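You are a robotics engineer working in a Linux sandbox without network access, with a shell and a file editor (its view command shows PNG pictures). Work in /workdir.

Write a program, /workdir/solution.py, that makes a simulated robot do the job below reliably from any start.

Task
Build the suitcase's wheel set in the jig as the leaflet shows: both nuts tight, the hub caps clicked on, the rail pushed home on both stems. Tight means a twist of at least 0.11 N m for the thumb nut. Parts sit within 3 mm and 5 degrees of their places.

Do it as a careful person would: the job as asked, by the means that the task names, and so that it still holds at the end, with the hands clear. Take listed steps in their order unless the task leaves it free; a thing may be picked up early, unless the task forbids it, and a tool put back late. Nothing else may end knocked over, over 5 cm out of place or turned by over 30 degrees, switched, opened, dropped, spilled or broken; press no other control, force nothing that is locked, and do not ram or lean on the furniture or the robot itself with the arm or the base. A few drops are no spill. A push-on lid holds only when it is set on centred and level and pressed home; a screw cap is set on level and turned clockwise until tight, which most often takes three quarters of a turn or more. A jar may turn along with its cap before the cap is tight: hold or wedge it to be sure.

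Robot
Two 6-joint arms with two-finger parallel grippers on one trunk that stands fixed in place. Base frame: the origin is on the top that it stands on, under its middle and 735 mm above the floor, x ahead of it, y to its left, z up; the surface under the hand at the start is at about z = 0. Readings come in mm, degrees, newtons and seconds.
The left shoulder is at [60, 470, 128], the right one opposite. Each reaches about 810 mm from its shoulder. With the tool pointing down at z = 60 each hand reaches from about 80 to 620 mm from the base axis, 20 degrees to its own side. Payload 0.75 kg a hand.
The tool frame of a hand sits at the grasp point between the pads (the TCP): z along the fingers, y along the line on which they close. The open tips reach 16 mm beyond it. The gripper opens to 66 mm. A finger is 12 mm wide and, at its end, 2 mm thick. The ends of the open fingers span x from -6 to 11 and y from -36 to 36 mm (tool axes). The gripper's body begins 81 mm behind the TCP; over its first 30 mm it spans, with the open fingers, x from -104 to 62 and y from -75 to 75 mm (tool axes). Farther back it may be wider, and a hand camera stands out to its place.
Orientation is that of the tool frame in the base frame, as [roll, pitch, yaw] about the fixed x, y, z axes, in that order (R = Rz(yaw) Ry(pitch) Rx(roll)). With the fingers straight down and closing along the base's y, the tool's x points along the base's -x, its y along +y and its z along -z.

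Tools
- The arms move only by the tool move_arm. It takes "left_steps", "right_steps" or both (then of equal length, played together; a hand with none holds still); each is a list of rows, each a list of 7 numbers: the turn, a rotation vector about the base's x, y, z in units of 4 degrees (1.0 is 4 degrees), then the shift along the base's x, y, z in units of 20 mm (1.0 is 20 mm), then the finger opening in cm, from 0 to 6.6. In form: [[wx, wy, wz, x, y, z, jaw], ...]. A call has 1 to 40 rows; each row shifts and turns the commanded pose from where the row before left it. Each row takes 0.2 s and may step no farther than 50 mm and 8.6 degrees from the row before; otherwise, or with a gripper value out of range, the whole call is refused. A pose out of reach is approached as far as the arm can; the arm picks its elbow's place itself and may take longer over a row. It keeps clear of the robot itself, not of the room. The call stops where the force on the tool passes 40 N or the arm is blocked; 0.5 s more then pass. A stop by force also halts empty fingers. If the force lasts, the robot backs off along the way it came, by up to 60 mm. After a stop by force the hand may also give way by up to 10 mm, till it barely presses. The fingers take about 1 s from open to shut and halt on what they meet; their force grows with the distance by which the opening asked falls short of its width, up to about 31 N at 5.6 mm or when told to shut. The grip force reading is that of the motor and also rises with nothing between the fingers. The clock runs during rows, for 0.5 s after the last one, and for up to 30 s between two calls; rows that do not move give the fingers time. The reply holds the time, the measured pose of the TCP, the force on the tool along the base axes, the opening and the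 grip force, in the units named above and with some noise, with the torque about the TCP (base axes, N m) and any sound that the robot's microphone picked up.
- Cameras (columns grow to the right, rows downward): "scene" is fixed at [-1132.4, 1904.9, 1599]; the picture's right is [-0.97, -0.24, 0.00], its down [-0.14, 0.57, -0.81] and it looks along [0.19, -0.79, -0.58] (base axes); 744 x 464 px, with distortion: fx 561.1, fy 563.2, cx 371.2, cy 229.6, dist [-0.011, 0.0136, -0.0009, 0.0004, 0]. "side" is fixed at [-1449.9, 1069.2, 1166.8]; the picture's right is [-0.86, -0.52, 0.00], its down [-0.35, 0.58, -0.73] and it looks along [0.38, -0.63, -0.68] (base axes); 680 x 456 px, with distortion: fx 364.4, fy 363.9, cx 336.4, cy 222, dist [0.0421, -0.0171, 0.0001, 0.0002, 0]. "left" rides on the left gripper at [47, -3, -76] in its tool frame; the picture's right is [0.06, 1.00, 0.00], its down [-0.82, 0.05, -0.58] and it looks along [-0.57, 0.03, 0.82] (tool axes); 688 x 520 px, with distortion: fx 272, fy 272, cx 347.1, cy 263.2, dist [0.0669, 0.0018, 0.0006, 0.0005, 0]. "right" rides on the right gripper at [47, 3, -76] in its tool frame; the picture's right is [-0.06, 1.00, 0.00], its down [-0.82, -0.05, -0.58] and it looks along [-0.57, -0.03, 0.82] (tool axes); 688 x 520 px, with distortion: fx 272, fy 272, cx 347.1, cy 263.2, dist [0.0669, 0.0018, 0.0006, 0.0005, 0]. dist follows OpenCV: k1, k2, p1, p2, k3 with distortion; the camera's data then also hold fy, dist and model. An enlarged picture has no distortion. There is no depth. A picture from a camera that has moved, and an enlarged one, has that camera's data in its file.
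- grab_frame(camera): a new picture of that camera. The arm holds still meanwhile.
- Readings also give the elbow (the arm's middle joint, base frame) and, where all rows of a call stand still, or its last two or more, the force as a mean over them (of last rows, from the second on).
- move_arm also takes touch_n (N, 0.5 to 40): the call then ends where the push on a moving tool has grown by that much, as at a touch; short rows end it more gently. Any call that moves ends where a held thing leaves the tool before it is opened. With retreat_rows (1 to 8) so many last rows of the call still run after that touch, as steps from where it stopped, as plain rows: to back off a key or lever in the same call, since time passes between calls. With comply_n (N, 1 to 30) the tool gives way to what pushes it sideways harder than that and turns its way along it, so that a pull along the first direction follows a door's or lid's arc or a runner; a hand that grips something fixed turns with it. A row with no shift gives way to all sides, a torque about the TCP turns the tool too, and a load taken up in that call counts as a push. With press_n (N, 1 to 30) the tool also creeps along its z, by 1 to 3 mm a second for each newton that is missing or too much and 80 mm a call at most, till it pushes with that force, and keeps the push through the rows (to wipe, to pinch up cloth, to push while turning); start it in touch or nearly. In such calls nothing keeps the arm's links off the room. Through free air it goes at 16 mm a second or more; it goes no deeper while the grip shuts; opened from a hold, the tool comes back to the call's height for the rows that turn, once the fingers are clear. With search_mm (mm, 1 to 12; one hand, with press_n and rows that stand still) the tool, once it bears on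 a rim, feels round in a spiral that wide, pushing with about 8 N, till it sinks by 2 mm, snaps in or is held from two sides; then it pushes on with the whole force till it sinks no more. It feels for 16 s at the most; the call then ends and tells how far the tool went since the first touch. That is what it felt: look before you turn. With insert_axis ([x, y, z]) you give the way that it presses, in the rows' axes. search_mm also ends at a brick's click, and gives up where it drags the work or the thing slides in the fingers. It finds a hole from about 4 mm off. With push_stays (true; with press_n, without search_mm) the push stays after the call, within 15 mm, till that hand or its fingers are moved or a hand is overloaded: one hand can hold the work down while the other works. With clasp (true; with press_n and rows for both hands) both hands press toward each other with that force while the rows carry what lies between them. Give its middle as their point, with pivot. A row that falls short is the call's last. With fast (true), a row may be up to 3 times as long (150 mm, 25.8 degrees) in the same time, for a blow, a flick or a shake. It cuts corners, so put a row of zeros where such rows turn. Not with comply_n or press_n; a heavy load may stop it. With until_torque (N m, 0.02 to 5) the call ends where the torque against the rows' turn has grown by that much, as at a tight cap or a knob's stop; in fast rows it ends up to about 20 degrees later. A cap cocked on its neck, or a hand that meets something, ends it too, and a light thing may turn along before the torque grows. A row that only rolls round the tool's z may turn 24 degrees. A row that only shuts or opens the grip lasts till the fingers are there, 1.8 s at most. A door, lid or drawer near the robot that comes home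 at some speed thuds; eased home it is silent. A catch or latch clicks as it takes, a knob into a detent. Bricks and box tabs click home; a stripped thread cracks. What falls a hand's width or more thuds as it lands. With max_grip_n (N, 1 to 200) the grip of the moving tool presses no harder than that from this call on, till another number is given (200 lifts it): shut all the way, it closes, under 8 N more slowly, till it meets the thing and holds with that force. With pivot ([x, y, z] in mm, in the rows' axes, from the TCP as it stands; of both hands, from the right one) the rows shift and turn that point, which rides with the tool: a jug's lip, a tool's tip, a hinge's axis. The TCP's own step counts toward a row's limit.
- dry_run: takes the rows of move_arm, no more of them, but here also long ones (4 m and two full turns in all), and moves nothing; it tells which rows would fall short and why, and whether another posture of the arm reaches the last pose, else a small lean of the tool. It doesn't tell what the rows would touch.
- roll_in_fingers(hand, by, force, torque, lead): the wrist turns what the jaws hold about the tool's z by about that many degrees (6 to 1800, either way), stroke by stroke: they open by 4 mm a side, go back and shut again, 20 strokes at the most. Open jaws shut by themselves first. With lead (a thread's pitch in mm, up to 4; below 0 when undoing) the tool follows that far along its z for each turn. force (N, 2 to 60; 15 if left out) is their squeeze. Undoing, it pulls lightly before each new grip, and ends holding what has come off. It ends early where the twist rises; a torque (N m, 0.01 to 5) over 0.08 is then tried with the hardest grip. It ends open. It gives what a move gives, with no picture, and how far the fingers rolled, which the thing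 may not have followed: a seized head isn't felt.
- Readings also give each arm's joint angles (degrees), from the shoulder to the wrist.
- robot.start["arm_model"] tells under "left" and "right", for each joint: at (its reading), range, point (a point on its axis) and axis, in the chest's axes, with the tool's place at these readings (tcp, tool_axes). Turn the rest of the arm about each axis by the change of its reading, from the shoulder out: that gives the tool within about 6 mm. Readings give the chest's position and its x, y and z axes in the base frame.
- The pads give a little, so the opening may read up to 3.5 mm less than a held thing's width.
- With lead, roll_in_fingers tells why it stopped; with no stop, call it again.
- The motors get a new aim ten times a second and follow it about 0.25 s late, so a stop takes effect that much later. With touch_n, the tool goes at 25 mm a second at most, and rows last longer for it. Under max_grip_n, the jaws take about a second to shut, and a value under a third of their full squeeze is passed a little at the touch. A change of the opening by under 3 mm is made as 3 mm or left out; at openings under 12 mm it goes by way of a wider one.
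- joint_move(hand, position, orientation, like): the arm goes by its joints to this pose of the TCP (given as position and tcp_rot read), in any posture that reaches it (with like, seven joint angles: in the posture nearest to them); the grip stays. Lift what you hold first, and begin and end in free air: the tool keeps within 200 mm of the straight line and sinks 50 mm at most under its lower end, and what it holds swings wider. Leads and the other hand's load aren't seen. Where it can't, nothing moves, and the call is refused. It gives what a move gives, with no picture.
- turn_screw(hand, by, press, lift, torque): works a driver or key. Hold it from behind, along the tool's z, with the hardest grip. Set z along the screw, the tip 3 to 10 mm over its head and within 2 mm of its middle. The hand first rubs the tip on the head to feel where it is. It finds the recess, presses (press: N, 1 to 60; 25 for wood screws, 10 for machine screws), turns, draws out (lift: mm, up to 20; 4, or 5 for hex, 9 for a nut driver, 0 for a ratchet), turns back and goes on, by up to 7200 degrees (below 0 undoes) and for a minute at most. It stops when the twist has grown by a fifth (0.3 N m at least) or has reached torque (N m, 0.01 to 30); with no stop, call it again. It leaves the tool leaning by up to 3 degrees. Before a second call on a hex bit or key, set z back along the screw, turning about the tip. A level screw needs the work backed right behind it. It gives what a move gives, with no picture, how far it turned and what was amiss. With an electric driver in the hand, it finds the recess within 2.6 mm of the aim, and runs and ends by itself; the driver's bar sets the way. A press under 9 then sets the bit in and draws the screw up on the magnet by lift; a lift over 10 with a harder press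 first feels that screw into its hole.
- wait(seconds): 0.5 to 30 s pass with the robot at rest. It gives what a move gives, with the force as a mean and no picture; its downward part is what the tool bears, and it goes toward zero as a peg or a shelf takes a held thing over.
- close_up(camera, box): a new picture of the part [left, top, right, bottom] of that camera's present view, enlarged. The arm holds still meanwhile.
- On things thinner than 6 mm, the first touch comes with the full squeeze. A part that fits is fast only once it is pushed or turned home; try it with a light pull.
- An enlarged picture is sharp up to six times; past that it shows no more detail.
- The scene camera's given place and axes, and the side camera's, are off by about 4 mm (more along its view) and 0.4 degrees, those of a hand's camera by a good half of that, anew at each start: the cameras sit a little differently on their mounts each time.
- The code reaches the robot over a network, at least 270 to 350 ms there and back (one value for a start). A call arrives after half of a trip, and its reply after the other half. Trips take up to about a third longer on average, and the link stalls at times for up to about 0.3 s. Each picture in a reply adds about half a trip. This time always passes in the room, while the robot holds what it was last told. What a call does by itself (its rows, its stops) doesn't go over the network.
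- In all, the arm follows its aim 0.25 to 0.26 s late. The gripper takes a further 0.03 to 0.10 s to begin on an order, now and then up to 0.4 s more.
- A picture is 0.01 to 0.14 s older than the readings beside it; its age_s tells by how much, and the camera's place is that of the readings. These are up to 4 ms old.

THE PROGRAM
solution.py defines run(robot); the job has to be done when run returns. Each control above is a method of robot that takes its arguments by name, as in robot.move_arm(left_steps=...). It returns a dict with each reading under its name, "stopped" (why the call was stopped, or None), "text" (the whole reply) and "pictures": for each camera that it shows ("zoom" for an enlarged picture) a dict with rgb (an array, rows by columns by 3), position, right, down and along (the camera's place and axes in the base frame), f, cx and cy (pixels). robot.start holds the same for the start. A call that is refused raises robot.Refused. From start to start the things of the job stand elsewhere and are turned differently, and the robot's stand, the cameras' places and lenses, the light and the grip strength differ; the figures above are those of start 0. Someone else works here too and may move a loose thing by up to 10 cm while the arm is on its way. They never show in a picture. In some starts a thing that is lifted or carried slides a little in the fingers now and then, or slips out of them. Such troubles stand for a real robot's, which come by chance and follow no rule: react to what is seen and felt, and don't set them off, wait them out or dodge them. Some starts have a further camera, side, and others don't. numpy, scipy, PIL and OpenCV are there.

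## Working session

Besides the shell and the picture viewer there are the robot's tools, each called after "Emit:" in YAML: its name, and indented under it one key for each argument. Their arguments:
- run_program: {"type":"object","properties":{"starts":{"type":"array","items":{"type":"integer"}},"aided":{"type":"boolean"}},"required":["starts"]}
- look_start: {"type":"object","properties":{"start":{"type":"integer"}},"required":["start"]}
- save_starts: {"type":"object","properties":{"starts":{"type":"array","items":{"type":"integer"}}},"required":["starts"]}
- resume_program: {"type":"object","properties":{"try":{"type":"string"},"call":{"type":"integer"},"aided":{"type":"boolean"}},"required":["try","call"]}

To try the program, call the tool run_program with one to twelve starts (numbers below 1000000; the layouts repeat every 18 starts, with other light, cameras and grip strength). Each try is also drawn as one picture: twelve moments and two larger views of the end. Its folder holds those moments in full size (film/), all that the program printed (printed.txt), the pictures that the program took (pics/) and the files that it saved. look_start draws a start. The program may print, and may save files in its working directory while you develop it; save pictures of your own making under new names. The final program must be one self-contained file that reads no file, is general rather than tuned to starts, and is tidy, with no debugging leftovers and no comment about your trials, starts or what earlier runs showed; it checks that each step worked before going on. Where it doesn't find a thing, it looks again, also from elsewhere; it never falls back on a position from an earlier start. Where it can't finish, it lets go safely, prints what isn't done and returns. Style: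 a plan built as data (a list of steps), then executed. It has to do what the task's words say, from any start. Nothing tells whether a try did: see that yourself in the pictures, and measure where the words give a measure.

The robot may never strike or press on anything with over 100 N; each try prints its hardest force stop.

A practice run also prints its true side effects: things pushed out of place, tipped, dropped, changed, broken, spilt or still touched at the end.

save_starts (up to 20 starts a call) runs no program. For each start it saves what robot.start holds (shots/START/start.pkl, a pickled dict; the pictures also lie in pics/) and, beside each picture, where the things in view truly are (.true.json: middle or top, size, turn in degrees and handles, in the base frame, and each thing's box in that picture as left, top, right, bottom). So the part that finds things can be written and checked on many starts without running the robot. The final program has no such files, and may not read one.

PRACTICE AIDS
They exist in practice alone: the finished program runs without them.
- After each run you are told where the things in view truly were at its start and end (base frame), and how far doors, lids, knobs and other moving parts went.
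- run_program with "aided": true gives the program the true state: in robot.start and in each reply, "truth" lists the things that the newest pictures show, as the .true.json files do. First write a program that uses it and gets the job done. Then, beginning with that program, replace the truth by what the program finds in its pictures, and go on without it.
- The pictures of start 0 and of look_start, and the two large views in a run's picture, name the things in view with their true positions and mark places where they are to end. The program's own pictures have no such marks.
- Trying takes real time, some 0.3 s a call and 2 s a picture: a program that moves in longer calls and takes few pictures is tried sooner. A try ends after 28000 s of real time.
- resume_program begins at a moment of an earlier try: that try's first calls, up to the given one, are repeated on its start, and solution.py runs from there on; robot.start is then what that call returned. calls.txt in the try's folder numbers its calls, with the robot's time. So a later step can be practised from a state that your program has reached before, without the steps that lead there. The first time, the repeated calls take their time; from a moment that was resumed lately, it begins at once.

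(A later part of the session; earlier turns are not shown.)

```bash
cd /workdir && wc -l m/*.py && cat m/c_arm.py
```

```text
   98 m/a_kin.py
  260 m/b_vis.py
  299 m/c_arm.py
  183 m/d_world.py
  361 m/e_job.py
  320 m/f_build.py
   83 m/z_dev.py
 1604 total
# ---------------------------------------------------------------- the arms

CAMERA_PLACES = {"left": np.array([47.0, -2.8, -75.8]), "right": np.array([47.0, 2.8, -75.8])}
CAMERA_AXES = {side: Rotation.from_euler("xyz", [-35.1, 0, turn], degrees=True).as_matrix()
               for side, turn in (("left", 86.56), ("right", 93.44))}
FULL_OPENING = 66.0
SHOULDER_STIFFNESS, ELBOW_STIFFNESS, ELBOW_FRICTION = 3000.0, 5000.0, 3000.0  # N mm a degree, and N mm


class Setback(Exception):
    """Something went wrong that another try may put right."""


class Impasse(Exception):
    """The job cannot go on."""


class Arm:
    """One soft arm, driven in true poses.

    A joint truly stands at its reading plus a constant offset, and trails its command by a lag
    that depends on the way it last turned. Every command is sent ahead by that lag.
    """

    def __init__(self, robot, side):
        self.robot, self.side = robot, side
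        self.errors = np.zeros(13)  # six joint offsets, the camera's shift and tilt on its mount, the arm's tilt
        self.skew = (np.zeros(3), np.eye(3))  # how the pictures' data differ from the readings
        self.lags = {1: np.array([0.15, -0.25, 0.1, 0.2, 0.3, 0.1]),
                     -1: np.array([-0.15, -2.15, -1.0, -0.2, -0.25, -0.2])}
        self.cast = np.zeros(2)
        self.opening, self.hold, self.snapped = FULL_OPENING, None, False
        self.read(robot.start)
        self.forget()

    def read(self, reply):
        self.reply = reply
        axes = Rotation.from_euler("xyz", reply[self.side + "_tcp_rot"], degrees=True).as_matrix()
        self.reading = (np.array(reply[self.side + "_position"], float), axes)
        self.joints = inverse(self.side, *self.reading)
        self.gap = reply[self.side + "_finger_gap"]
        self.snapped |= "heard: snap" in reply.get("text", "")

    def tool_at(self, joints, errors=None):
        """The true place and axes of the tool at these readings."""
        errors = self.errors if errors is None else errors
        point, axes = forward(self.side, joints + errors[:6])
        tilt, shoulder = rotation([*errors[11:], 0]), SHOULDERS[self.side]
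        return shoulder + (point - shoulder) @ tilt.T, tilt @ axes

    def pose_at(self, joints):
        return pose_of(*self.tool_at(joints), joints[0] - joints[5])

    @property
    def pose(self):
        return self.pose_at(self.joints)

    def joints_for(self, pose):
        tilt, shoulder = rotation([*self.errors[11:], 0]), SHOULDERS[self.side]
        return inverse(self.side, shoulder + (pose[:3] - shoulder) @ tilt, tilt.T @ axes_of(pose)) - self.errors[:6]

    def reaches(self, pose, elbow=24):
        q = self.joints_for(pose)
        within = np.all(q > JOINT_LIMITS[0]) and np.all(q < JOINT_LIMITS[1])
        return bool(within and q[2] > elbow and abs(q[0] - pose[3]) < JOINT_LIMITS[1, 5])

    def bearing_to(self, point):
        return heading(np.asarray(point)[:2] - SHOULDERS[self.side][:2])

    def lag(self, joints, ways):
        """The lag of joints that turn these ways; the shoulder sags the more the farther it reaches."""
        reach = apart(forward(self.side, joints)[0], SHOULDERS[self.side])
        return np.where(ways > 0, self.lags[1], self.lags[-1]) - [0, 0.0025 * (reach - 400), 0, 0, 0, 0]

    def rows(self, commands, longest=49.0, widest=8.5):
        """Rows that lead from the present command through these."""
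        rows, (point, axes) = [], forward(self.side, self.sent)
        for command in commands:
            new_point, new_axes = forward(self.side, command)
            shift = new_point - point
            turn = Rotation.from_matrix(new_axes @ axes.T).as_rotvec(degrees=True)
            n = int(max(np.linalg.norm(shift) / longest, np.linalg.norm(turn) / widest)) + 1
            rows += [[*(turn / n / 4).tolist(), *(shift / n / 20).tolist(), self.opening / 10]] * n
            point, axes = new_point, new_axes
        return rows

    def send(self, commands, **options):
        """Play joint commands."""
        rows = self.rows(np.array(commands) + self.push)
        for first in range(0, len(rows), 40):
            self.read(self.robot.move_arm(**{self.side + "_steps": rows[first:first + 40]}, **options))
            if self.reply["stopped"] or "out of reach" in self.reply["text"]:
                self.forget()
                if "until_torque" in options and "torque" in str(self.reply["stopped"]):
                    return
                raise Setback(f"the {self.side} arm stopped short: {self.reply['stopped'] or 'out of reach'}")
        self.command, self.sent = commands[-1].copy(), commands[-1] + self.push
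        self.played += len(rows)

    def forget(self):
        """The command is no longer known: take it to be the reading until the next restart."""
        self.command, self.sent, self.goal = self.joints.copy(), self.joints.copy(), self.pose
        self.ways, self.push, self.played = np.zeros(6), np.zeros(6), np.inf

    def restart(self, pose):
        """Go to a nearby pose in free air by an absolute command, which undoes the drift of the rows played."""
        goal = self.joints_for(pose)
        ways = np.where(goal > self.joints, 1, -1)
        command = goal + self.lag(goal, ways)
        point, axes = forward(self.side, command)
        try:
            self.read(self.robot.joint_move(
                hand=self.side, position=point.tolist(), like=list(self.reply[self.side + "_joint angles"]),
                orientation=Rotation.from_matrix(axes).as_euler("xyz", degrees=True).tolist()))
        except self.robot.Refused:
            return
        self.command, self.sent, self.goal = command, command, pose
        self.ways, self.push, self.played = ways, np.zeros(6), 0

    def move(self, *poses, step=40.0, onward=False, rest=0, **options):
        """Follow straight lines, from where the hand is or, to keep up a push, onward from its last goal."""
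        path, self.push = [self.goal if onward else self.pose], np.zeros(6)
        for pose in poses:
            change = pose - path[-1]
            n = int(max(np.linalg.norm(change[:3]) / step, np.linalg.norm(change[3:]) / min(8, step))) + 1
            path += [path[-1] + change * k / n for k in range(1, n + 1)]
        path.insert(-1, 0.25 * path[-2] + 0.75 * path[-1])
        expected, commands = self.joints_for(path[0]), [self.command]
        for pose in path[1:]:
            goal = self.joints_for(pose)
            turning = abs(goal - expected) > 0.1
            ways = np.where(turning, np.sign(goal - expected), self.ways)
            if np.any((ways != self.ways)[1:3]):
                commands.append(np.where(ways != self.ways, expected + 0.8 * self.lag(goal, ways), commands[-1]))
            commands.append(np.where(turning, goal + self.lag(goal, ways), commands[-1]))
            expected, self.ways = np.where(turning, goal, expected), ways
        self.goal = path[-1]
        self.send(commands[1:] + commands[-1:] * rest, **options)

    def glide(self, *poses, step=40.0):
        """Move through free air, and learn from it how far the shoulder and the elbow trail just here."""
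        self.move(*poses, step=step, rest=1)
        misses = np.clip(self.command - self.joints - self.lag(self.joints, self.ways), -0.8, 0.8) * abs(self.ways)
        for way, lag in self.lags.items():
            lag[1:3] += (np.where(self.ways == way, 0.5, 0.25) * misses)[1:3]

    def permits(self, *poses):
        """Whether the robot's own body leaves room for these poses."""
        rows = self.rows([self.joints_for(pose) for pose in poses], 500, 60)
        return "short by" not in self.robot.dry_run(**{self.side + "_steps": rows})["text"]

    def relax(self):
        """Stop pushing: put every command in the middle of its joint's play."""
        self.ways, self.push, self.goal = np.zeros(6), np.zeros(6), self.pose
        self.send([self.joints + (self.lag(self.joints, np.ones(6)) + self.lag(self.joints, -np.ones(6))) / 2])

    def press(self, force=0.0, dip=0.0):
        """Bear down with about this force, or dip by this much if nothing is in the way.

        Only the shoulder and the elbow are wound up, so a blocked hand stays upright and in its place.
        """
        reach = apart(self.pose, SHOULDERS[self.side])
        overhang = reach - UPPER_ARM * np.sin(np.radians(self.joints[1] + ELBOW_OFFSET))
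        push = np.array([0, force * reach / SHOULDER_STIFFNESS + np.degrees(dip / reach),
                         max(force * overhang - ELBOW_FRICTION, 0) / ELBOW_STIFFNESS, 0, 0, 0])
        change, self.push = push - self.push, push
        self.send([self.command - change * share for share in (0.75, 0.5, 0.25, 0, 0, 0)])

    def bear_down(self, force):
        """Press with this force, and keep it up while the work gives."""
        start = self.pose[2]
        for share in (0.5, 1, 1):
            self.press(share * force, dip=start - self.pose[2])

    def stir(self, radius, laps=3):
        """Swing the tool's tip out and back in a spiral, with the wrist."""
        phases = np.linspace(0, 1, 12 * laps + 1)
        swing = np.degrees(radius / HAND) * np.sin(np.pi * phases) ** 0.5
        turns = np.zeros((len(phases), 6))
        turns[:, 3], turns[:, 4] = swing * np.cos(2 * np.pi * laps * phases), swing * np.sin(2 * np.pi * laps * phases)
        self.send(self.command + turns)

    def twist(self, angle, pace=3.0, **options):
        """Roll the tool clockwise, by so much a row."""
        rolls = np.linspace(0, angle, int(abs(angle) / pace) + 2)[1:]
        self.goal, self.ways[5] = self.goal - [0, 0, 0, angle, 0, 0], np.sign(angle)
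        self.send([self.command + roll * np.eye(6)[5] for roll in rolls], **options)

    def carried(self, point, joints=None):
        """Where a point of the tool frame is."""
        tcp, axes = self.tool_at(self.joints if joints is None else joints)
        return tcp + axes @ point

    def approach(self, pose, point, lift, within=0.5):
        """Set a point of the tool down where it is in this pose.

        The hand stops a little short, the wrist, which has the finest steps, takes aim,
        and the shoulder alone lowers it the rest of the way.
        """
        target, raised = pose[:3] + axes_of(pose) @ point, self.joints_for(pose)
        raised[1] -= np.degrees(lift / apart(pose, SHOULDERS[self.side]))
        self.glide(self.pose_at(raised), step=10)
        for attempt in range(8):
            here = self.carried(point)
            rates = np.column_stack([self.carried(point, self.joints + 0.1 * np.eye(6)[j]) - here for j in (1, 3, 4)]) * 10
            turns = np.linalg.solve(rates, target - here)
            astray = abs(turns) * np.linalg.norm(rates, axis=0) > within + 0.03 * attempt
            if attempt == 7 or not astray[1:].any():
                break
            command = self.command.copy()
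            for j, turn in zip(np.array([3, 4])[astray[1:]], turns[1:][astray[1:]]):
                way = self.ways[j] = np.sign(turn)
                command[j] = way * max(way * (self.joints[j] + turn + self.lags[way][j]), way * command[j] + 0.15)
            self.send([command] * 2)
        reached, command = self.joints.copy(), self.command.copy()
        reached[1] += turns[0]
        command[1], self.ways[1] = (reached + self.lag(reached, np.ones(6)))[1], 1
        self.goal = self.pose_at(reached)
        self.send([self.command + (command - self.command) * k / 3 for k in (1, 2, 3)])

    def grip(self, opening, **options):
        self.opening = min(opening, FULL_OPENING)
        self.send([self.command] * 2, **options)
        return self.gap

    def cameras(self, joints, errors):
        """The true place and axes of the hand's camera."""
        point, axes = self.tool_at(joints, errors)
        return point + axes @ (CAMERA_PLACES[self.side] + errors[6:9]), axes @ rotation([*errors[9:11], 0]) @ CAMERA_AXES[self.side]

    def joints_in(self, picture):
        """The joint readings at the moment of a picture, from the camera's data."""
        u, _, v = np.linalg.svd(camera_axes(picture))
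        axes = self.skew[1].T @ u @ v @ CAMERA_AXES[self.side].T
        return inverse(self.side, picture["position"] - self.skew[0] - axes @ CAMERA_PLACES[self.side], axes)

    def view_of(self, picture):
        return View(picture, self.cast, *self.cameras(self.joints_in(picture), self.errors))

    def picture(self):
        return self.robot.grab_frame(camera=self.side)["pictures"][self.side]

    def look(self, picture=None):
        picture = picture or self.picture()
        self.joints = self.joints_in(picture)
        return self.view_of(picture)

    def look_closely(self, point, radius):
        """An enlarged view of a level circle."""
        whole = View(self.robot.start["pictures"][self.side], self.cast, *self.cameras(self.joints, self.errors))
        pixels = whole.project(point + radius * unit(np.arange(0, 360, 30)))
        size = np.array(whole.rgb.shape[1::-1]) - 2
        half = size / 2 * np.clip(np.max(np.ptp(pixels, axis=0) / size), 0.17, 1)
        middle = np.clip((pixels.min(0) + pixels.max(0)) / 2, half, size - half)
        box = np.concatenate([middle - half, middle + half]).round().astype(int).tolist()
        return self.look(self.robot.close_up(camera=self.side, box=box)["pictures"]["zoom"])

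    def calibrate(self, shots):
        """Find the errors that make the landmarks in all (reading, picture) pairs fall together."""
        pictures = [picture for _, picture in shots]
        self.cast = colour_cast(pictures)
        turns = [camera_axes(p) @ (axes @ CAMERA_AXES[self.side]).T for (_, axes), p in shots]
        shifts = [p["position"] - point - axes @ CAMERA_PLACES[self.side] for (point, axes), p in shots]
        self.skew = (np.median(shifts, 0), Rotation.from_matrix(turns).mean().as_matrix())
        joints = np.array([self.joints_in(p) for p in pictures])
        doubt = np.array([1, 1, 1, 3, 3, 3, 3, 3, 3, 0.25, 0.25, 0.6, 0.6])
        for gates in ((45, 30, 20, 12, 6), (6, 3, 2)):
            marks = []
            for shot, picture in enumerate(pictures):
                plan = Plan.below(self.view_of(picture))
                marks += [(shot, k, fit.centre[2], *(fit.centre - plan.view.place) @ plan.view.axes)
                          for k, kind in enumerate(LANDMARKS) for fit in detect(plan, kind)]
            shot, kind, z, *rays = np.array(marks).reshape(-1, 6).T
            shot, rays = shot.astype(int), np.transpose(rays)
            ranges = np.linalg.norm(rays, axis=1)

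            def landmarks(errors):
                places, axes = self.cameras(joints, errors)
                ways = np.einsum("nij,nj->ni", axes[shot], rays)
                return (places[shot] + ways * ((z - places[shot, 2]) / ways[:, 2])[:, None])[:, :2]

            def misfit(errors):
                points = landmarks(errors)
                return np.concatenate([((points[i] - points[j]) * weights).ravel(), 0.1 * errors / doubt])

            for gate in gates:
                points = landmarks(self.errors)
                close = (apart(points[:, None], points[None]) < gate) & (kind[:, None] == kind)
                i, j = np.nonzero(np.triu(close, 1))
                weights = (300 / np.hypot(ranges[i], ranges[j]) / np.sqrt(close.sum(1)[i]))[:, None]
                self.errors = least_squares(misfit, self.errors, loss="soft_l1", f_scale=gate / 20).x
        paired = np.union1d(i, j)
        return kind[paired], landmarks(self.errors)[paired], np.median(abs(misfit(self.errors)))


def camera_axes(picture):
    return np.column_stack([picture[key] for key in ("right", "down", "along")])
```

```bash
cd /workdir && cat m/d_world.py
```

```text
# ---------------------------------------------------------------- the bench

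BOARD_TOP, BOARD_HALF = 18.0, np.array([80.0, 125.0])
SCREW_PLACES = np.array([[x, y, 0.0] for x in (-71, 71) for y in (-116, 116)])
POCKET_PLACES = np.array([[40.4, -68.7, 0.0], [40.4, 81.3, 0.0]])
MAP_LOW, MAP_HIGH = np.array([-140.0, -700.0]), np.array([780.0, 420.0])


@dataclass(eq=False)
class Thing:
    kind: Kind
    foot: np.ndarray  # the middle of its underside; of a leg, that of its eye
    yaw: float = 0.0
    fitted: bool = False  # a wheel with a bearing in it

    def discs(self):
        """Middles and radii of circles that cover it from above."""
        if self.kind is RAIL:
            local = [(x, 0, 12) for x in range(-90, 91, 10)]
        elif self.kind is LEG:
            local = [(0, 0, 12), (-18, -6, 13), (-39, -12, 16), (-58, -12, 6), (-71, -12, 6)]
        else:
            local = [(0, 0, max(self.kind.width / 2, 13 if self.kind is AXLE else 0))]
        local = np.array(local, float)
        return self.foot + (local * [1, 1, 0]) @ about(2, self.yaw).T, local[:, 2]


def gather(fits, radius):
    """Fits from many views in groups that lie together, the largest group first."""
    groups = []
    for fit in fits:
        group = next((g for g in groups if apart(g[0].centre, fit.centre) < radius), None)
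        groups.append([fit]) if group is None else group.append(fit)
    return sorted(groups, key=lambda group: -sum(fit.share for fit in group))


def find_jig(screws):
    """The board's middle and turn, from the four screws in its corners."""
    groups = gather(screws, 4)
    points = np.array([np.median([fit.centre for fit in group], 0) for group in groups]).reshape(-1, 3)
    best = (0, None, None)
    for first in points[:12]:
        for second in points[:12]:
            for a, b in ((0, 1), (2, 3), (0, 3), (1, 2)):
                yaw = wrap(heading(second - first) - heading(SCREW_PLACES[b] - SCREW_PLACES[a]))
                corners = first + (SCREW_PLACES - SCREW_PLACES[a]) @ about(2, yaw).T
                corner, group = np.nonzero(apart(corners[:, None], points[None]) < 4)
                votes = sum(len(groups[g]) for g in group)
                if abs(yaw) < 45 and len(set(corner)) >= 3 and votes > best[0]:
                    best = (votes, corner, group)
    if not best[0]:
        return None
    local, seen = SCREW_PLACES[best[1]], points[best[2]]
    a, b = local - local.mean(0), seen - seen.mean(0)
    yaw = np.degrees(np.arctan2(np.cross(a, b)[:, 2].sum(), np.sum(a * b)))
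    return seen.mean(0) - about(2, yaw) @ local.mean(0), yaw


class Bench:
    """Where the jig, the loose parts and all other things are."""

    def __init__(self, plans):
        self.things, fits = [], {kind: [] for kind in PARTS}
        seen, table, wood = np.zeros((3, *(MAP_HIGH - MAP_LOW).astype(int)), np.float32)
        for plan in plans:
            for kind in PARTS:
                fits[kind] += detect(plan, kind)
            move = np.float32([[1, 0, plan.corner[1] - MAP_LOW[1]], [0, 1, plan.corner[0] - MAP_LOW[0]]])
            for total, layer in ((seen, plan.seen.astype(np.float32)), (table, plan.colours["table"]), (wood, plan.colours["wood"])):
                total += cv2.warpAffine(layer, move, total.shape[::-1], flags=cv2.INTER_NEAREST)
        for kind, wanted in zip(PARTS, PART_COUNTS):
            groups = [g for g in gather(fits[kind], 45 if kind is RAIL else 10) if self.on_table(g[0].centre)]
            for group in groups[:wanted]:
                yaws = [group[0].yaw + wrap(fit.yaw - group[0].yaw, 180) for fit in group]
                foot = np.median([fit.centre for fit in group], 0) - [0, 0, kind.face]
                self.things.append(Thing(kind, foot, np.median(yaws)))
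        self.things.sort(key=lambda thing: apart(thing.foot, SHOULDERS["right"]))
        loose = np.zeros(seen.shape, np.uint8)
        for thing in self.things:
            for middle, radius in zip(*thing.discs()):
                cv2.circle(loose, (middle[:2] - MAP_LOW)[::-1].astype(int).tolist(), int(radius + 5 + 0.4 * thing.kind.height), 1, -1)
        wooden = ndimage.binary_fill_holes(ndimage.binary_opening(wood > 0.5 * seen, np.ones((17, 17))))
        other = (table + wood <= 0.55 * seen) & (loose == 0) & ~ndimage.binary_dilation(wooden, iterations=5)
        self.wood, self.other = self.distances(wooden), self.distances(ndimage.binary_opening(other, np.ones((3, 3))))

    def put(self, thing):
        """List a thing as the next of its kind to be used."""
        self.things = [thing] + self.others(thing)

    def others(self, thing, beyond=-1.0):
        return [t for t in self.things if t is not thing and apart(t.foot, thing.foot) > beyond]

    def strike(self, thing):
        self.things = self.others(thing)

    @staticmethod
    def on_table(point):
        return 0 < point[0] < 680 and -600 < point[1] < 300

    @staticmethod
    def distances(mask):
        """The distance to the mask, below zero within it."""
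        outside, inside = (cv2.distanceTransform(m.astype(np.uint8), cv2.DIST_L2, 5) for m in (~mask, mask))
        return outside - inside

    @staticmethod
    def read(layer, points):
        cells = np.clip(points[..., :2] - MAP_LOW, 0, np.array(layer.shape) - 1).astype(int)
        return layer[cells[..., 0], cells[..., 1]]

    def room(self, points, besides=None):
        """The level distance from each point to the nearest thing that reaches up to it."""
        wood, other, z = self.read(self.wood, points), self.read(self.other, points), points[..., 2]
        room = np.minimum(other + 0.3 * z, np.where(z < BOARD_TOP + 2, wood, np.inf))
        for thing in self.others(besides, 8) if besides else self.things:
            middles, radii = thing.discs()
            gap = (apart(points[..., None, :], middles) - radii).min(-1)
            room = np.minimum(room, np.where(z < thing.foot[2] + thing.kind.height + 4, gap, np.inf))
        return room


# ---------------------------------------------------------------- choosing grasps

FINGERTIP = 16.0  # how far the tips reach beyond the TCP
TIP = np.array([0, 0, FINGERTIP])
BODY = np.array([[-104, 25, -81], [-104, -25, -81], [-104, 0, -81], [-60, 30, -81], [-60, -30, -81], [62, 35, -81], [62, -35, -81],
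                 [62, 0, -81], [20, 75, -81], [20, -75, -81], [-20, 75, -81], [-20, -75, -81]], float)
TRAVEL, HOVER = 145.0, 70.0  # the TCP's height on its way, and its rise over a grasp to look


def hand_points(opening):
    """Points on the outside of the fingers and the gripper's body, in the tool frame."""
    fingers = [[x, side * (opening / 2 + 2 + 0.42 * up), FINGERTIP - up]
               for up in (0, 10, 22, 38, 58) for side in (-1, 1) for x in (-6 - 0.12 * up, 2, 10 + 0.12 * up)]
    return np.vstack([fingers, BODY])


def opening_for(kind):
    return min(kind.width + 16, FULL_OPENING)


def grasp_pose(thing, yaw, tilt=0.0, toward=0.0):
    """The pose that takes the thing between the fingertips, with the tool leaning toward a heading."""
    pose = make_pose(thing.foot, yaw, tilt * unit(toward - 90)[:2])
    axes = axes_of(pose)
    corners = np.array([[x, y * thing.kind.width / 2, FINGERTIP] for x in (-6, 6) for y in (-1, 1)])
    pose[:2] -= (axes @ [0, 0, FINGERTIP - 5])[:2]
    pose[2] += thing.kind.tips - (corners @ axes.T)[:, 2].min()
    return pose


def hover_over(pose):
    """Where the hand looks from before it goes down to this pose."""
    return pose + [*(-HOVER * axes_of(pose)[:, 2]), 0, 0, 0]


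def grasps(bench, arm, thing, upright):
    """(cost, yaw, tilt, toward) of the grasps that the arm reaches, the best first."""
    bearing = arm.bearing_to(thing.foot)
    if thing.kind is LEG:
        yaws = [(thing.yaw + LEG_GRIP + slant + half, 0.05 * abs(slant)) for slant in (0, -10, 7) for half in (0, 180)]
    elif thing.kind is RAIL:
        yaws = [(thing.yaw, 0), (thing.yaw + 180, 0)]
    else:
        yaws = [(bearing + turn, 0) for turn in range(-160, 161, 10)]
    found, points = [], hand_points(opening_for(thing.kind))
    for yaw, cost in yaws:
        yaw = bearing + wrap(yaw - bearing)
        ahead = bearing + wrap(yaw - bearing, 180)
        headings = (ahead, (ahead + bearing) / 2, bearing) if thing.kind is LEG else (ahead,)
        for tilt, toward in [(0, 0)] + [(t, h) for t in (8, 14, 20, 27, 34) for h in headings if not upright]:
            pose = grasp_pose(thing, yaw, tilt, toward)
            sideways = tilt * abs(np.sin(np.radians(toward - yaw)))
            if sideways < 24 and arm.reaches(pose, 32) and arm.reaches(hover_over(pose), 28):
                tight = np.maximum(7 - bench.room(pose[:3] + points @ axes_of(pose).T, thing), 0)
                crowding = 0.3 * np.sum(tight[:-len(BODY)] ** 2) ** 0.5 + 0.15 * np.sum(tight[-len(BODY):] ** 2) ** 0.5
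                found.append((cost + crowding + ((yaw - bearing) / 130) ** 2 + 0.04 * tilt + 0.2 * sideways, yaw, tilt, toward))
    return sorted(found)


LEG_GRIP = 15.0  # the fingers stand this much askew on a leg's eye, clear of its neck
PART_COUNTS = (2, 4, 4, 2, 2, 2, 2, 1)
```

```bash
cd /workdir && cat m/e_job.py
```

```text
# ---------------------------------------------------------------- moving parts about

SURVEY = {
    "left": [(260, 220, 250, -15, 0, 20), (210, 230, 250, -15, -10, 20), (240, 20, 250, 15, -10, 20),
             (310, 100, 250, 30, -10, 20), (370, 120, 250, 0, -10, 20), (410, 120, 250, 0, -20, 20),
             (470, 130, 250, 60, -20, -10), (350, 80, 150, 10, 0, -20), (260, 60, 140, 30, 15, 0),
             (200, 40, 130, -10, -15, -10), (240, 0, 150, -60, 0, 15), (330, 20, 150, -110, -15, 0),
             (330, 60, 130, -150, 0, -10)],
    "right": [(330, -430, 250, 15, -20, 20), (310, -430, 250, 0, -10, 20), (100, -250, 250, -15, 10, 10),
              (150, -200, 250, 15, -10, 20), (220, -90, 250, 15, 10, 20), (310, -90, 250, 135, -20, -20),
              (250, -200, 250, 105, -20, 0), (100, -330, 250, 105, -20, -10), (330, -420, 250, 105, -20, -20),
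              (460, -310, 250, 120, -20, -20), (470, -180, 250, 120, -20, -20), (380, -130, 150, 120, -10, -15),
              (260, -120, 150, 90, 15, 0), (330, -60, 130, 10, 10, -15), (420, -240, 140, 60, 0, -20),
              (260, -240, 140, -30, 20, 20), (400, -340, 150, -60, -20, 0), (300, -330, 160, -100, 0, 15),
              (400, -280, 120, 0, 0, 0), (400, -110, 120, 0, 0, 0), (330, -220, 260, 0, -20, -20), (250, -20, 110, 60, 0, 0)]}
PARKING = {"left": make_pose((280, 380, 300), -20), "right": make_pose((300, -420, 230), 10)}


@dataclass
class Hold:
    """A thing in a hand."""
    thing: Thing
    foot: np.ndarray  # in the tool frame
    yaw: float  # the thing's turn less the tool's
    pitch: float  # the tool's lean about its y at which the thing is level

    def pose_for(self, foot, yaw):
        """The pose, at this turn of the tool, that puts the thing's foot there."""
        pose = make_pose(foot, yaw, self.pitch * unit(yaw - 90)[:2])
        pose[:3] -= axes_of(pose) @ self.foot
        return pose


class Handler:
    """Finds loose parts, takes them and carries them, with one arm at a time."""

    def __init__(self, robot):
        self.robot = robot
        self.arms = {side: Arm(robot, side) for side in ("left", "right")}
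        self.arm = self.busy = self.arms["right"]

    def note(self, *words):
        pass

    # -- getting about

    def high(self, arm, pose, z=TRAVEL):
        """This pose at travelling height, drawn in toward the shoulder as far as need be."""
        pose = at_height(pose, max(z, pose[2]))
        while arm.joints_for(pose)[2] < 28:
            pose[:3] -= 4 * unit(arm.bearing_to(pose))
        return pose

    def rise(self, arm):
        here = arm.pose
        if here[2] < TRAVEL - 10:
            clear = here + [*(-min(HOVER, TRAVEL - here[2]) * axes_of(here)[:, 2]), 0, 0, 0]
            arm.move(self.high(arm, clear, 0), self.high(arm, clear), step=25)
        if arm.played > 40:
            arm.restart(self.high(arm, arm.pose + [0, 0, 5, 0, 0, 0]))

    def use(self, arm):
        """Get the other arm out of the way."""
        if arm is not self.busy:
            self.park(self.busy)
        self.busy = arm

    def travel(self, arm, pose):
        """Go to a pose over the top of everything."""
        self.use(arm)
        if apart(arm.pose, pose) > 12 or abs(arm.pose[3] - pose[3]) > 12 or arm.played == np.inf:
            self.rise(arm)
            arm.glide(self.high(arm, pose), pose)
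        else:
            arm.glide(pose, step=25)

    def park(self, arm):
        self.rise(arm)
        parking = PARKING[arm.side]
        over = self.high(arm, (arm.pose + parking) / 2, parking[2])
        arm.move(self.high(arm, arm.pose, 220), over, parking)

    # -- the survey

    def survey(self):
        pictures, marks = {}, {}
        for side, arm in self.arms.items():
            arm.restart(self.high(arm, arm.pose, 300))
        for side, arm in self.arms.items():
            shots = []
            for pose in SURVEY[side]:
                self.travel(arm, np.array(pose, float))
                shots.append((arm.reading, arm.picture()))
            *marks[side], misfit = arm.calibrate(shots)
            pictures[side] = [picture for _, picture in shots]
            self.note("calibrated", side, len(marks[side][0]), misfit, arm.errors)
        self.align_arms(marks)

        def plans(*sides):
            return (Plan.below(self.arms[side].view_of(picture)) for side in sides for picture in pictures[side])

        jig = find_jig([fit for plan in plans("right") for fit in detect(plan, SCREW)])
        if jig is None:
            raise Setback("the jig was not found")
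        self.middle, self.yaw = jig
        self.stations = self.middle * [1, 1, 0] + POCKET_PLACES @ about(2, self.yaw).T
        self.bench = Bench(plans("right", "left"))
        self.bench.things += [Thing(STACK, station.copy()) for station in self.stations]
        self.note("jig", self.middle, self.yaw, [(t.kind.name, *t.foot[:2].round().tolist()) for t in self.bench.things])

    def align_arms(self, marks):
        """Turn each arm's world about its shoulder until the landmarks that both saw fall together."""
        def swung(side, angle):
            shoulder = SHOULDERS[side][:2]
            return (marks[side][1] - shoulder) @ about(2, angle)[:2, :2].T + shoulder

        angles = np.zeros(2)
        for gate in (40, 15, 5):
            near = apart(swung("left", angles[0])[:, None], swung("right", angles[1])[None]) < gate
            i, j = np.nonzero(near & (marks["left"][0][:, None] == marks["right"][0]))
            angles = least_squares(lambda a: np.append(swung("left", a[0])[i] - swung("right", a[1])[j], 0.3 * a),
                                   angles, loss="soft_l1").x
        self.arms["left"].errors[0] += angles[0]
        self.arms["right"].errors[0] += angles[1]
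        self.note("aligned", angles, len(i))

    # -- finding loose parts

    def level(self, point):
        """The height of what a part at this place stands on."""
        local = (point - self.middle) @ about(2, self.yaw)
        return BOARD_TOP if np.all(abs(local[:2]) < BOARD_HALF) else 0.0

    def sight(self, plan, thing):
        """Update a loose thing from a plan; how far it has moved, or None if it does not show."""
        kind, others = thing.kind, self.bench.others(thing, -1 if thing.foot[2] in (0, BOARD_TOP) else 8)
        fits = [fit for level in {0, BOARD_TOP, thing.foot[2]} for fit in detect(plan, kind, level)
                if level == (thing.foot[2] if apart(fit.centre, thing.foot) < 8 else self.level(fit.centre))
                and all(apart(fit.centre, t.foot) > 15 for t in others)]
        if not fits:
            return None
        fit = min(fits, key=lambda f: apart(f.centre, thing.foot))
        moved = apart(fit.centre, thing.foot)
        thing.foot, thing.yaw = np.append(fit.centre[:2], round(fit.centre[2] - kind.face, 3)), fit.yaw
        self.note("sight", kind.name, thing.foot, moved, fit.growth, fit.share)
        return moved

    def search(self, thing):
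        """Look for a thing from all round its last place, then from the survey's poses; how far it has moved."""
        near = [(arm, make_pose([*thing.foot[:2], 175] + 60 * unit(arm.bearing_to(thing.foot) + turn), arm.bearing_to(thing.foot) + turn))
                for turn in (0, 100, -100, 160) for arm in [self.busy]]
        near = [(arm, pose) for arm, pose in near if arm.reaches(pose, 28) and self.roomy(arm, pose)]
        far = sorted(((self.arms[side], np.array(pose, float)) for side in SURVEY for pose in SURVEY[side]),
                     key=lambda look: apart(look[1][:3] + look[1][2] * axes_of(look[1])[:, 2], thing.foot) + 120 * (look[0] is not self.busy))
        for arm, pose in near + far:
            arm.opening = 0 if arm.hold else FULL_OPENING
            self.travel(arm, pose)
            moved = self.sight(Plan.below(arm.look()), thing)
            if moved is not None:
                return moved
        raise Impasse(f"a {thing.kind.name} cannot be found")

    def roomy(self, arm, pose):
        """Whether the hand is well clear of the robot and of all that stands on the table."""
        hand = pose[:3] + hand_points(FULL_OPENING) @ axes_of(pose).T
        return min(apart(pose, (0, 0)), apart(pose, SHOULDERS[arm.side])) > 200 and self.bench.room(hand).min() > 10

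    def still_there(self, arm, thing):
        """Look at a thing from where the hand is; if it has gone, find it again."""
        here, yaw, view = arm.pose, thing.yaw, arm.look()
        moved = self.sight(Plan.around(view, thing.foot, 160, thing.foot[2] + thing.kind.face), thing)
        if moved is None:
            moved = self.search(thing)
            if moved > 3 or thing.kind is RAIL:
                return False
            self.travel(arm, here)
        if thing.kind is RAIL:
            return moved < 15 and self.trace_rail(view, thing)
        return moved < 10 and (thing.kind is not LEG or abs(wrap(thing.yaw - yaw)) < 8)

    def over_rail(self, arm, rail):
        """Go where the camera looks straight down on the rail's middle, with the rail across the picture."""
        bearing = arm.bearing_to(rail.foot)
        yaws = bearing + wrap(rail.yaw + np.array([90, -90]) - bearing)
        poses = [make_pose(rail.foot + 47 * unit(yaw) + [0, 0, 180], yaw) for yaw in sorted(yaws, key=lambda yaw: abs(yaw - bearing))]
        self.travel(arm, next((pose for pose in poses if arm.reaches(pose)), self.high(arm, poses[0])))

    def trace_rail(self, view, rail):
        for span in (9.0, 3.0):
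            fit = view.fit(RAIL.outline, RAIL.colour, rail.foot + [0, 0, RAIL.face], rail.yaw, span)
            self.note("rail", fit and (fit.centre, fit.yaw, fit.growth, fit.share, fit.contrast))
            if fit is None:
                return False
            rail.foot[:2], rail.yaw = fit.centre[:2], fit.yaw
        return fit.share > 0.5

    def next_loose(self, kind):
        loose = [t for t in self.bench.things if t.kind is kind]
        if not loose:
            loose = [Thing(kind, self.middle.copy())]
            self.search(loose[0])
            self.bench.put(loose[0])
        return loose[0]

    # -- taking and leaving them

    def choose_grasp(self, thing, upright):
        arms = [self.arm] if upright else self.arms.values()
        options = sorted((grasp[0] + (0.5 if arm is not self.busy else 0), arm.side, *grasp[1:])
                         for arm in arms for grasp in grasps(self.bench, arm, thing, upright))
        for cost, side, *grasp in options[:25]:
            arm, pose = self.arms[side], grasp_pose(thing, *grasp)
            if upright and cost > 6:
                break
            cramped = min(apart(pose, (0, 0)), apart(pose, SHOULDERS[side])) < 240
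            if cramped:
                self.use(arm)
            if not cramped or arm.permits(self.high(arm, arm.pose), self.high(arm, hover_over(pose)), hover_over(pose), pose):
                self.note("grasp", thing.kind.name, side, cost, np.array(grasp))
                return arm, grasp
        return None, None

    def pick(self, thing, upright=True):
        """Take a thing and tell with which arm; None if there is no grasp, or no upright one for the right hand."""
        for _ in range(4):
            arm, grasp = self.choose_grasp(thing, upright)
            if arm is None:
                return None
            yaw, arm.opening = thing.yaw, FULL_OPENING
            if thing.kind is RAIL:
                self.over_rail(arm, thing)
            else:
                self.travel(arm, hover_over(grasp_pose(thing, *grasp)))
            if self.still_there(arm, thing):
                if thing.kind in (LEG, RAIL):
                    grasp[0] += wrap(thing.yaw - yaw, 180)
                if thing.kind is RAIL:
                    self.travel(arm, hover_over(grasp_pose(thing, *grasp)))
                self.close_on(arm, thing, grasp_pose(thing, *grasp))
                return arm
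        raise Setback(f"a {thing.kind.name} keeps moving")

    def close_on(self, arm, thing, pose):
        kind = thing.kind
        arm.opening = opening_for(kind)
        above = pose - np.append(max(kind.height - kind.tips + 8, 14) * axes_of(pose)[:, 2], [0, 0, 0])
        for _ in range(3):
            arm.glide(above, step=20)
            if apart(arm.pose, above) < 2.5:
                break
        arm.approach(pose, TIP, 5)
        if arm.pose[2] - pose[2] > 1.5:
            arm.press(dip=arm.pose[2] - pose[2])
        self.note("at grasp", arm.pose - pose)
        if arm.pose[2] - pose[2] > 3.5:
            raise Setback(f"the fingers did not get down round the {kind.name}")
        arm.grip(0)
        self.note("gap", arm.gap, arm.pose - pose)
        if not kind.fits(arm.gap):
            raise Setback(f"the {kind.name} is not in the fingers")
        axes = axes_of(arm.pose)
        foot = (thing.foot - arm.pose[:3]) @ axes
        arm.hold = Hold(thing, foot * [1, 0, 1], thing.yaw - arm.pose[3], np.degrees(np.arcsin(-axes[2, 0])))
        self.bench.strike(thing)
        self.check_hold(arm)

    def check_hold(self, arm):
        """Measure where the thing sits in the fingers."""
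        hold, kind = arm.hold, arm.hold.thing.kind
        if not kind.fits(arm.gap):
            raise Setback(f"the {kind.name} has slipped out")
        fit = kind is not RAIL and self.measure(arm, kind, arm.carried(hold.foot), arm.pose[3] + hold.yaw)
        if fit:
            hold.foot = (fit.centre - arm.pose[:3]) @ axes_of(arm.pose)
            hold.yaw = fit.yaw - arm.pose[3]

    def measure(self, arm, kind, foot, yaw=0.0, span=3.0):
        """Fit a part's outline in an enlarged view, near this place of its foot; None if it does not show."""
        face = foot + [0, 0, kind.face]
        self.view = arm.look_closely(face, np.linalg.norm(kind.outline.points, axis=1).max() + 10)
        fit = self.view.fit(kind.outline, kind.colour, face, yaw, span)
        self.note("measure", kind.name, "z", foot[2], fit and (fit.centre - face, fit.yaw - yaw, fit.growth, fit.share, fit.contrast))
        if fit and fit.share > 0.33:
            fit.centre[2] = foot[2]
            return fit

    def let_go(self, arm, level):
        thing = arm.hold.thing
        thing.foot, thing.yaw = np.append(arm.carried(arm.hold.foot)[:2], level), arm.pose[3] + arm.hold.yaw
        arm.relax()
        arm.grip(thing.kind.width + 12)
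        arm.hold = None
        self.bench.put(thing)
        return thing

    def set_down(self, arm):
        """Put a held thing on a free spot where the right hand can work on it upright."""
        hold, thing, options = arm.hold, arm.hold.thing, []
        spots = np.moveaxis(np.mgrid[120:520:12, -500:110:12, :1], 0, -1).reshape(-1, 3).astype(float)
        room, reach = self.bench.room(spots + [0, 0, 2]), apart(spots, SHOULDERS["right"])
        fine = (room > (WHEEL if thing.kind is BEARING else thing.kind).width / 2 + 8) & (reach > 260) & (reach < 530) & (apart(spots, (0, 0)) > 170)
        costs = apart(spots, arm.pose) / 300 - np.minimum(room, 60) / 15
        for spot, cost in sorted(zip(spots[fine].tolist(), costs[fine]), key=lambda option: option[1]):
            for turn in (0, -25, 25, -50, 50, -90, 90, -140, 140):
                yaw = arm.bearing_to(spot) + turn + (180 if hold.pitch < -3 else 0)
                pose = hold.pose_for(spot, arm.bearing_to(spot) + wrap(yaw - arm.bearing_to(spot)))
                if arm.reaches(pose, 32) and arm.reaches(hover_over(pose), 28):
                    middles, radii = Thing(thing.kind, np.array(spot), yaw + hold.yaw).discs()
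                    hand = pose[:3] + hand_points(opening_for(thing.kind)) @ axes_of(pose).T
                    tight = max(0, 14 - (self.bench.room(middles) - radii).min()) + max(0, 8 - self.bench.room(hand).min())
                    options.append((cost + tight + abs(turn) / 100, spot, pose.tolist()))
            if len(options) > 150:
                break
        if not options:
            raise Setback("there is no free spot")
        cost, spot, pose = min(options)
        pose = np.array(pose)
        self.note("set down", spot, cost, pose)
        self.travel(arm, hover_over(pose))
        arm.move(pose + [0, 0, 10, 0, 0, 0], step=20)
        arm.move(pose - [0, 0, 1.5, 0, 0, 0], step=5)
        self.let_go(arm, 0.0)

    def bring_in(self, thing):
        """Ferry a thing to where the right hand can work on it upright."""
        arm = self.pick(thing, upright=False)
        if arm is None:
            raise Setback(f"a {thing.kind.name} is out of reach")
        self.set_down(arm)

    def fetch(self, thing):
        """Take a thing upright in the right hand."""
        for _ in range(3):
            if self.pick(thing):
                return self.arm.hold
            self.bring_in(thing)
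        raise Setback(f"a {thing.kind.name} cannot be taken")

    def recover(self):
        """Empty the working hand and lift it clear; what has slipped out of it is looked for where it fell."""
        arm = self.busy
        if arm.hold:
            thing = arm.hold.thing
            if thing.kind.fits(arm.grip(0)):
                self.set_down(arm)
            else:
                thing.foot, arm.hold = np.append(arm.pose[:2], self.level(arm.pose[:3])), None
                self.bench.put(thing)
        arm.grip(max(arm.gap + 12, 30), max_grip_n=200)
        self.rise(arm)

    def withdraw(self):
        """Leave the bench with both hands empty and clear."""
        for _ in range(3):
            try:
                self.recover()
                return self.park(self.busy)
            except (Setback, self.robot.Refused):
                self.busy.forget()
```

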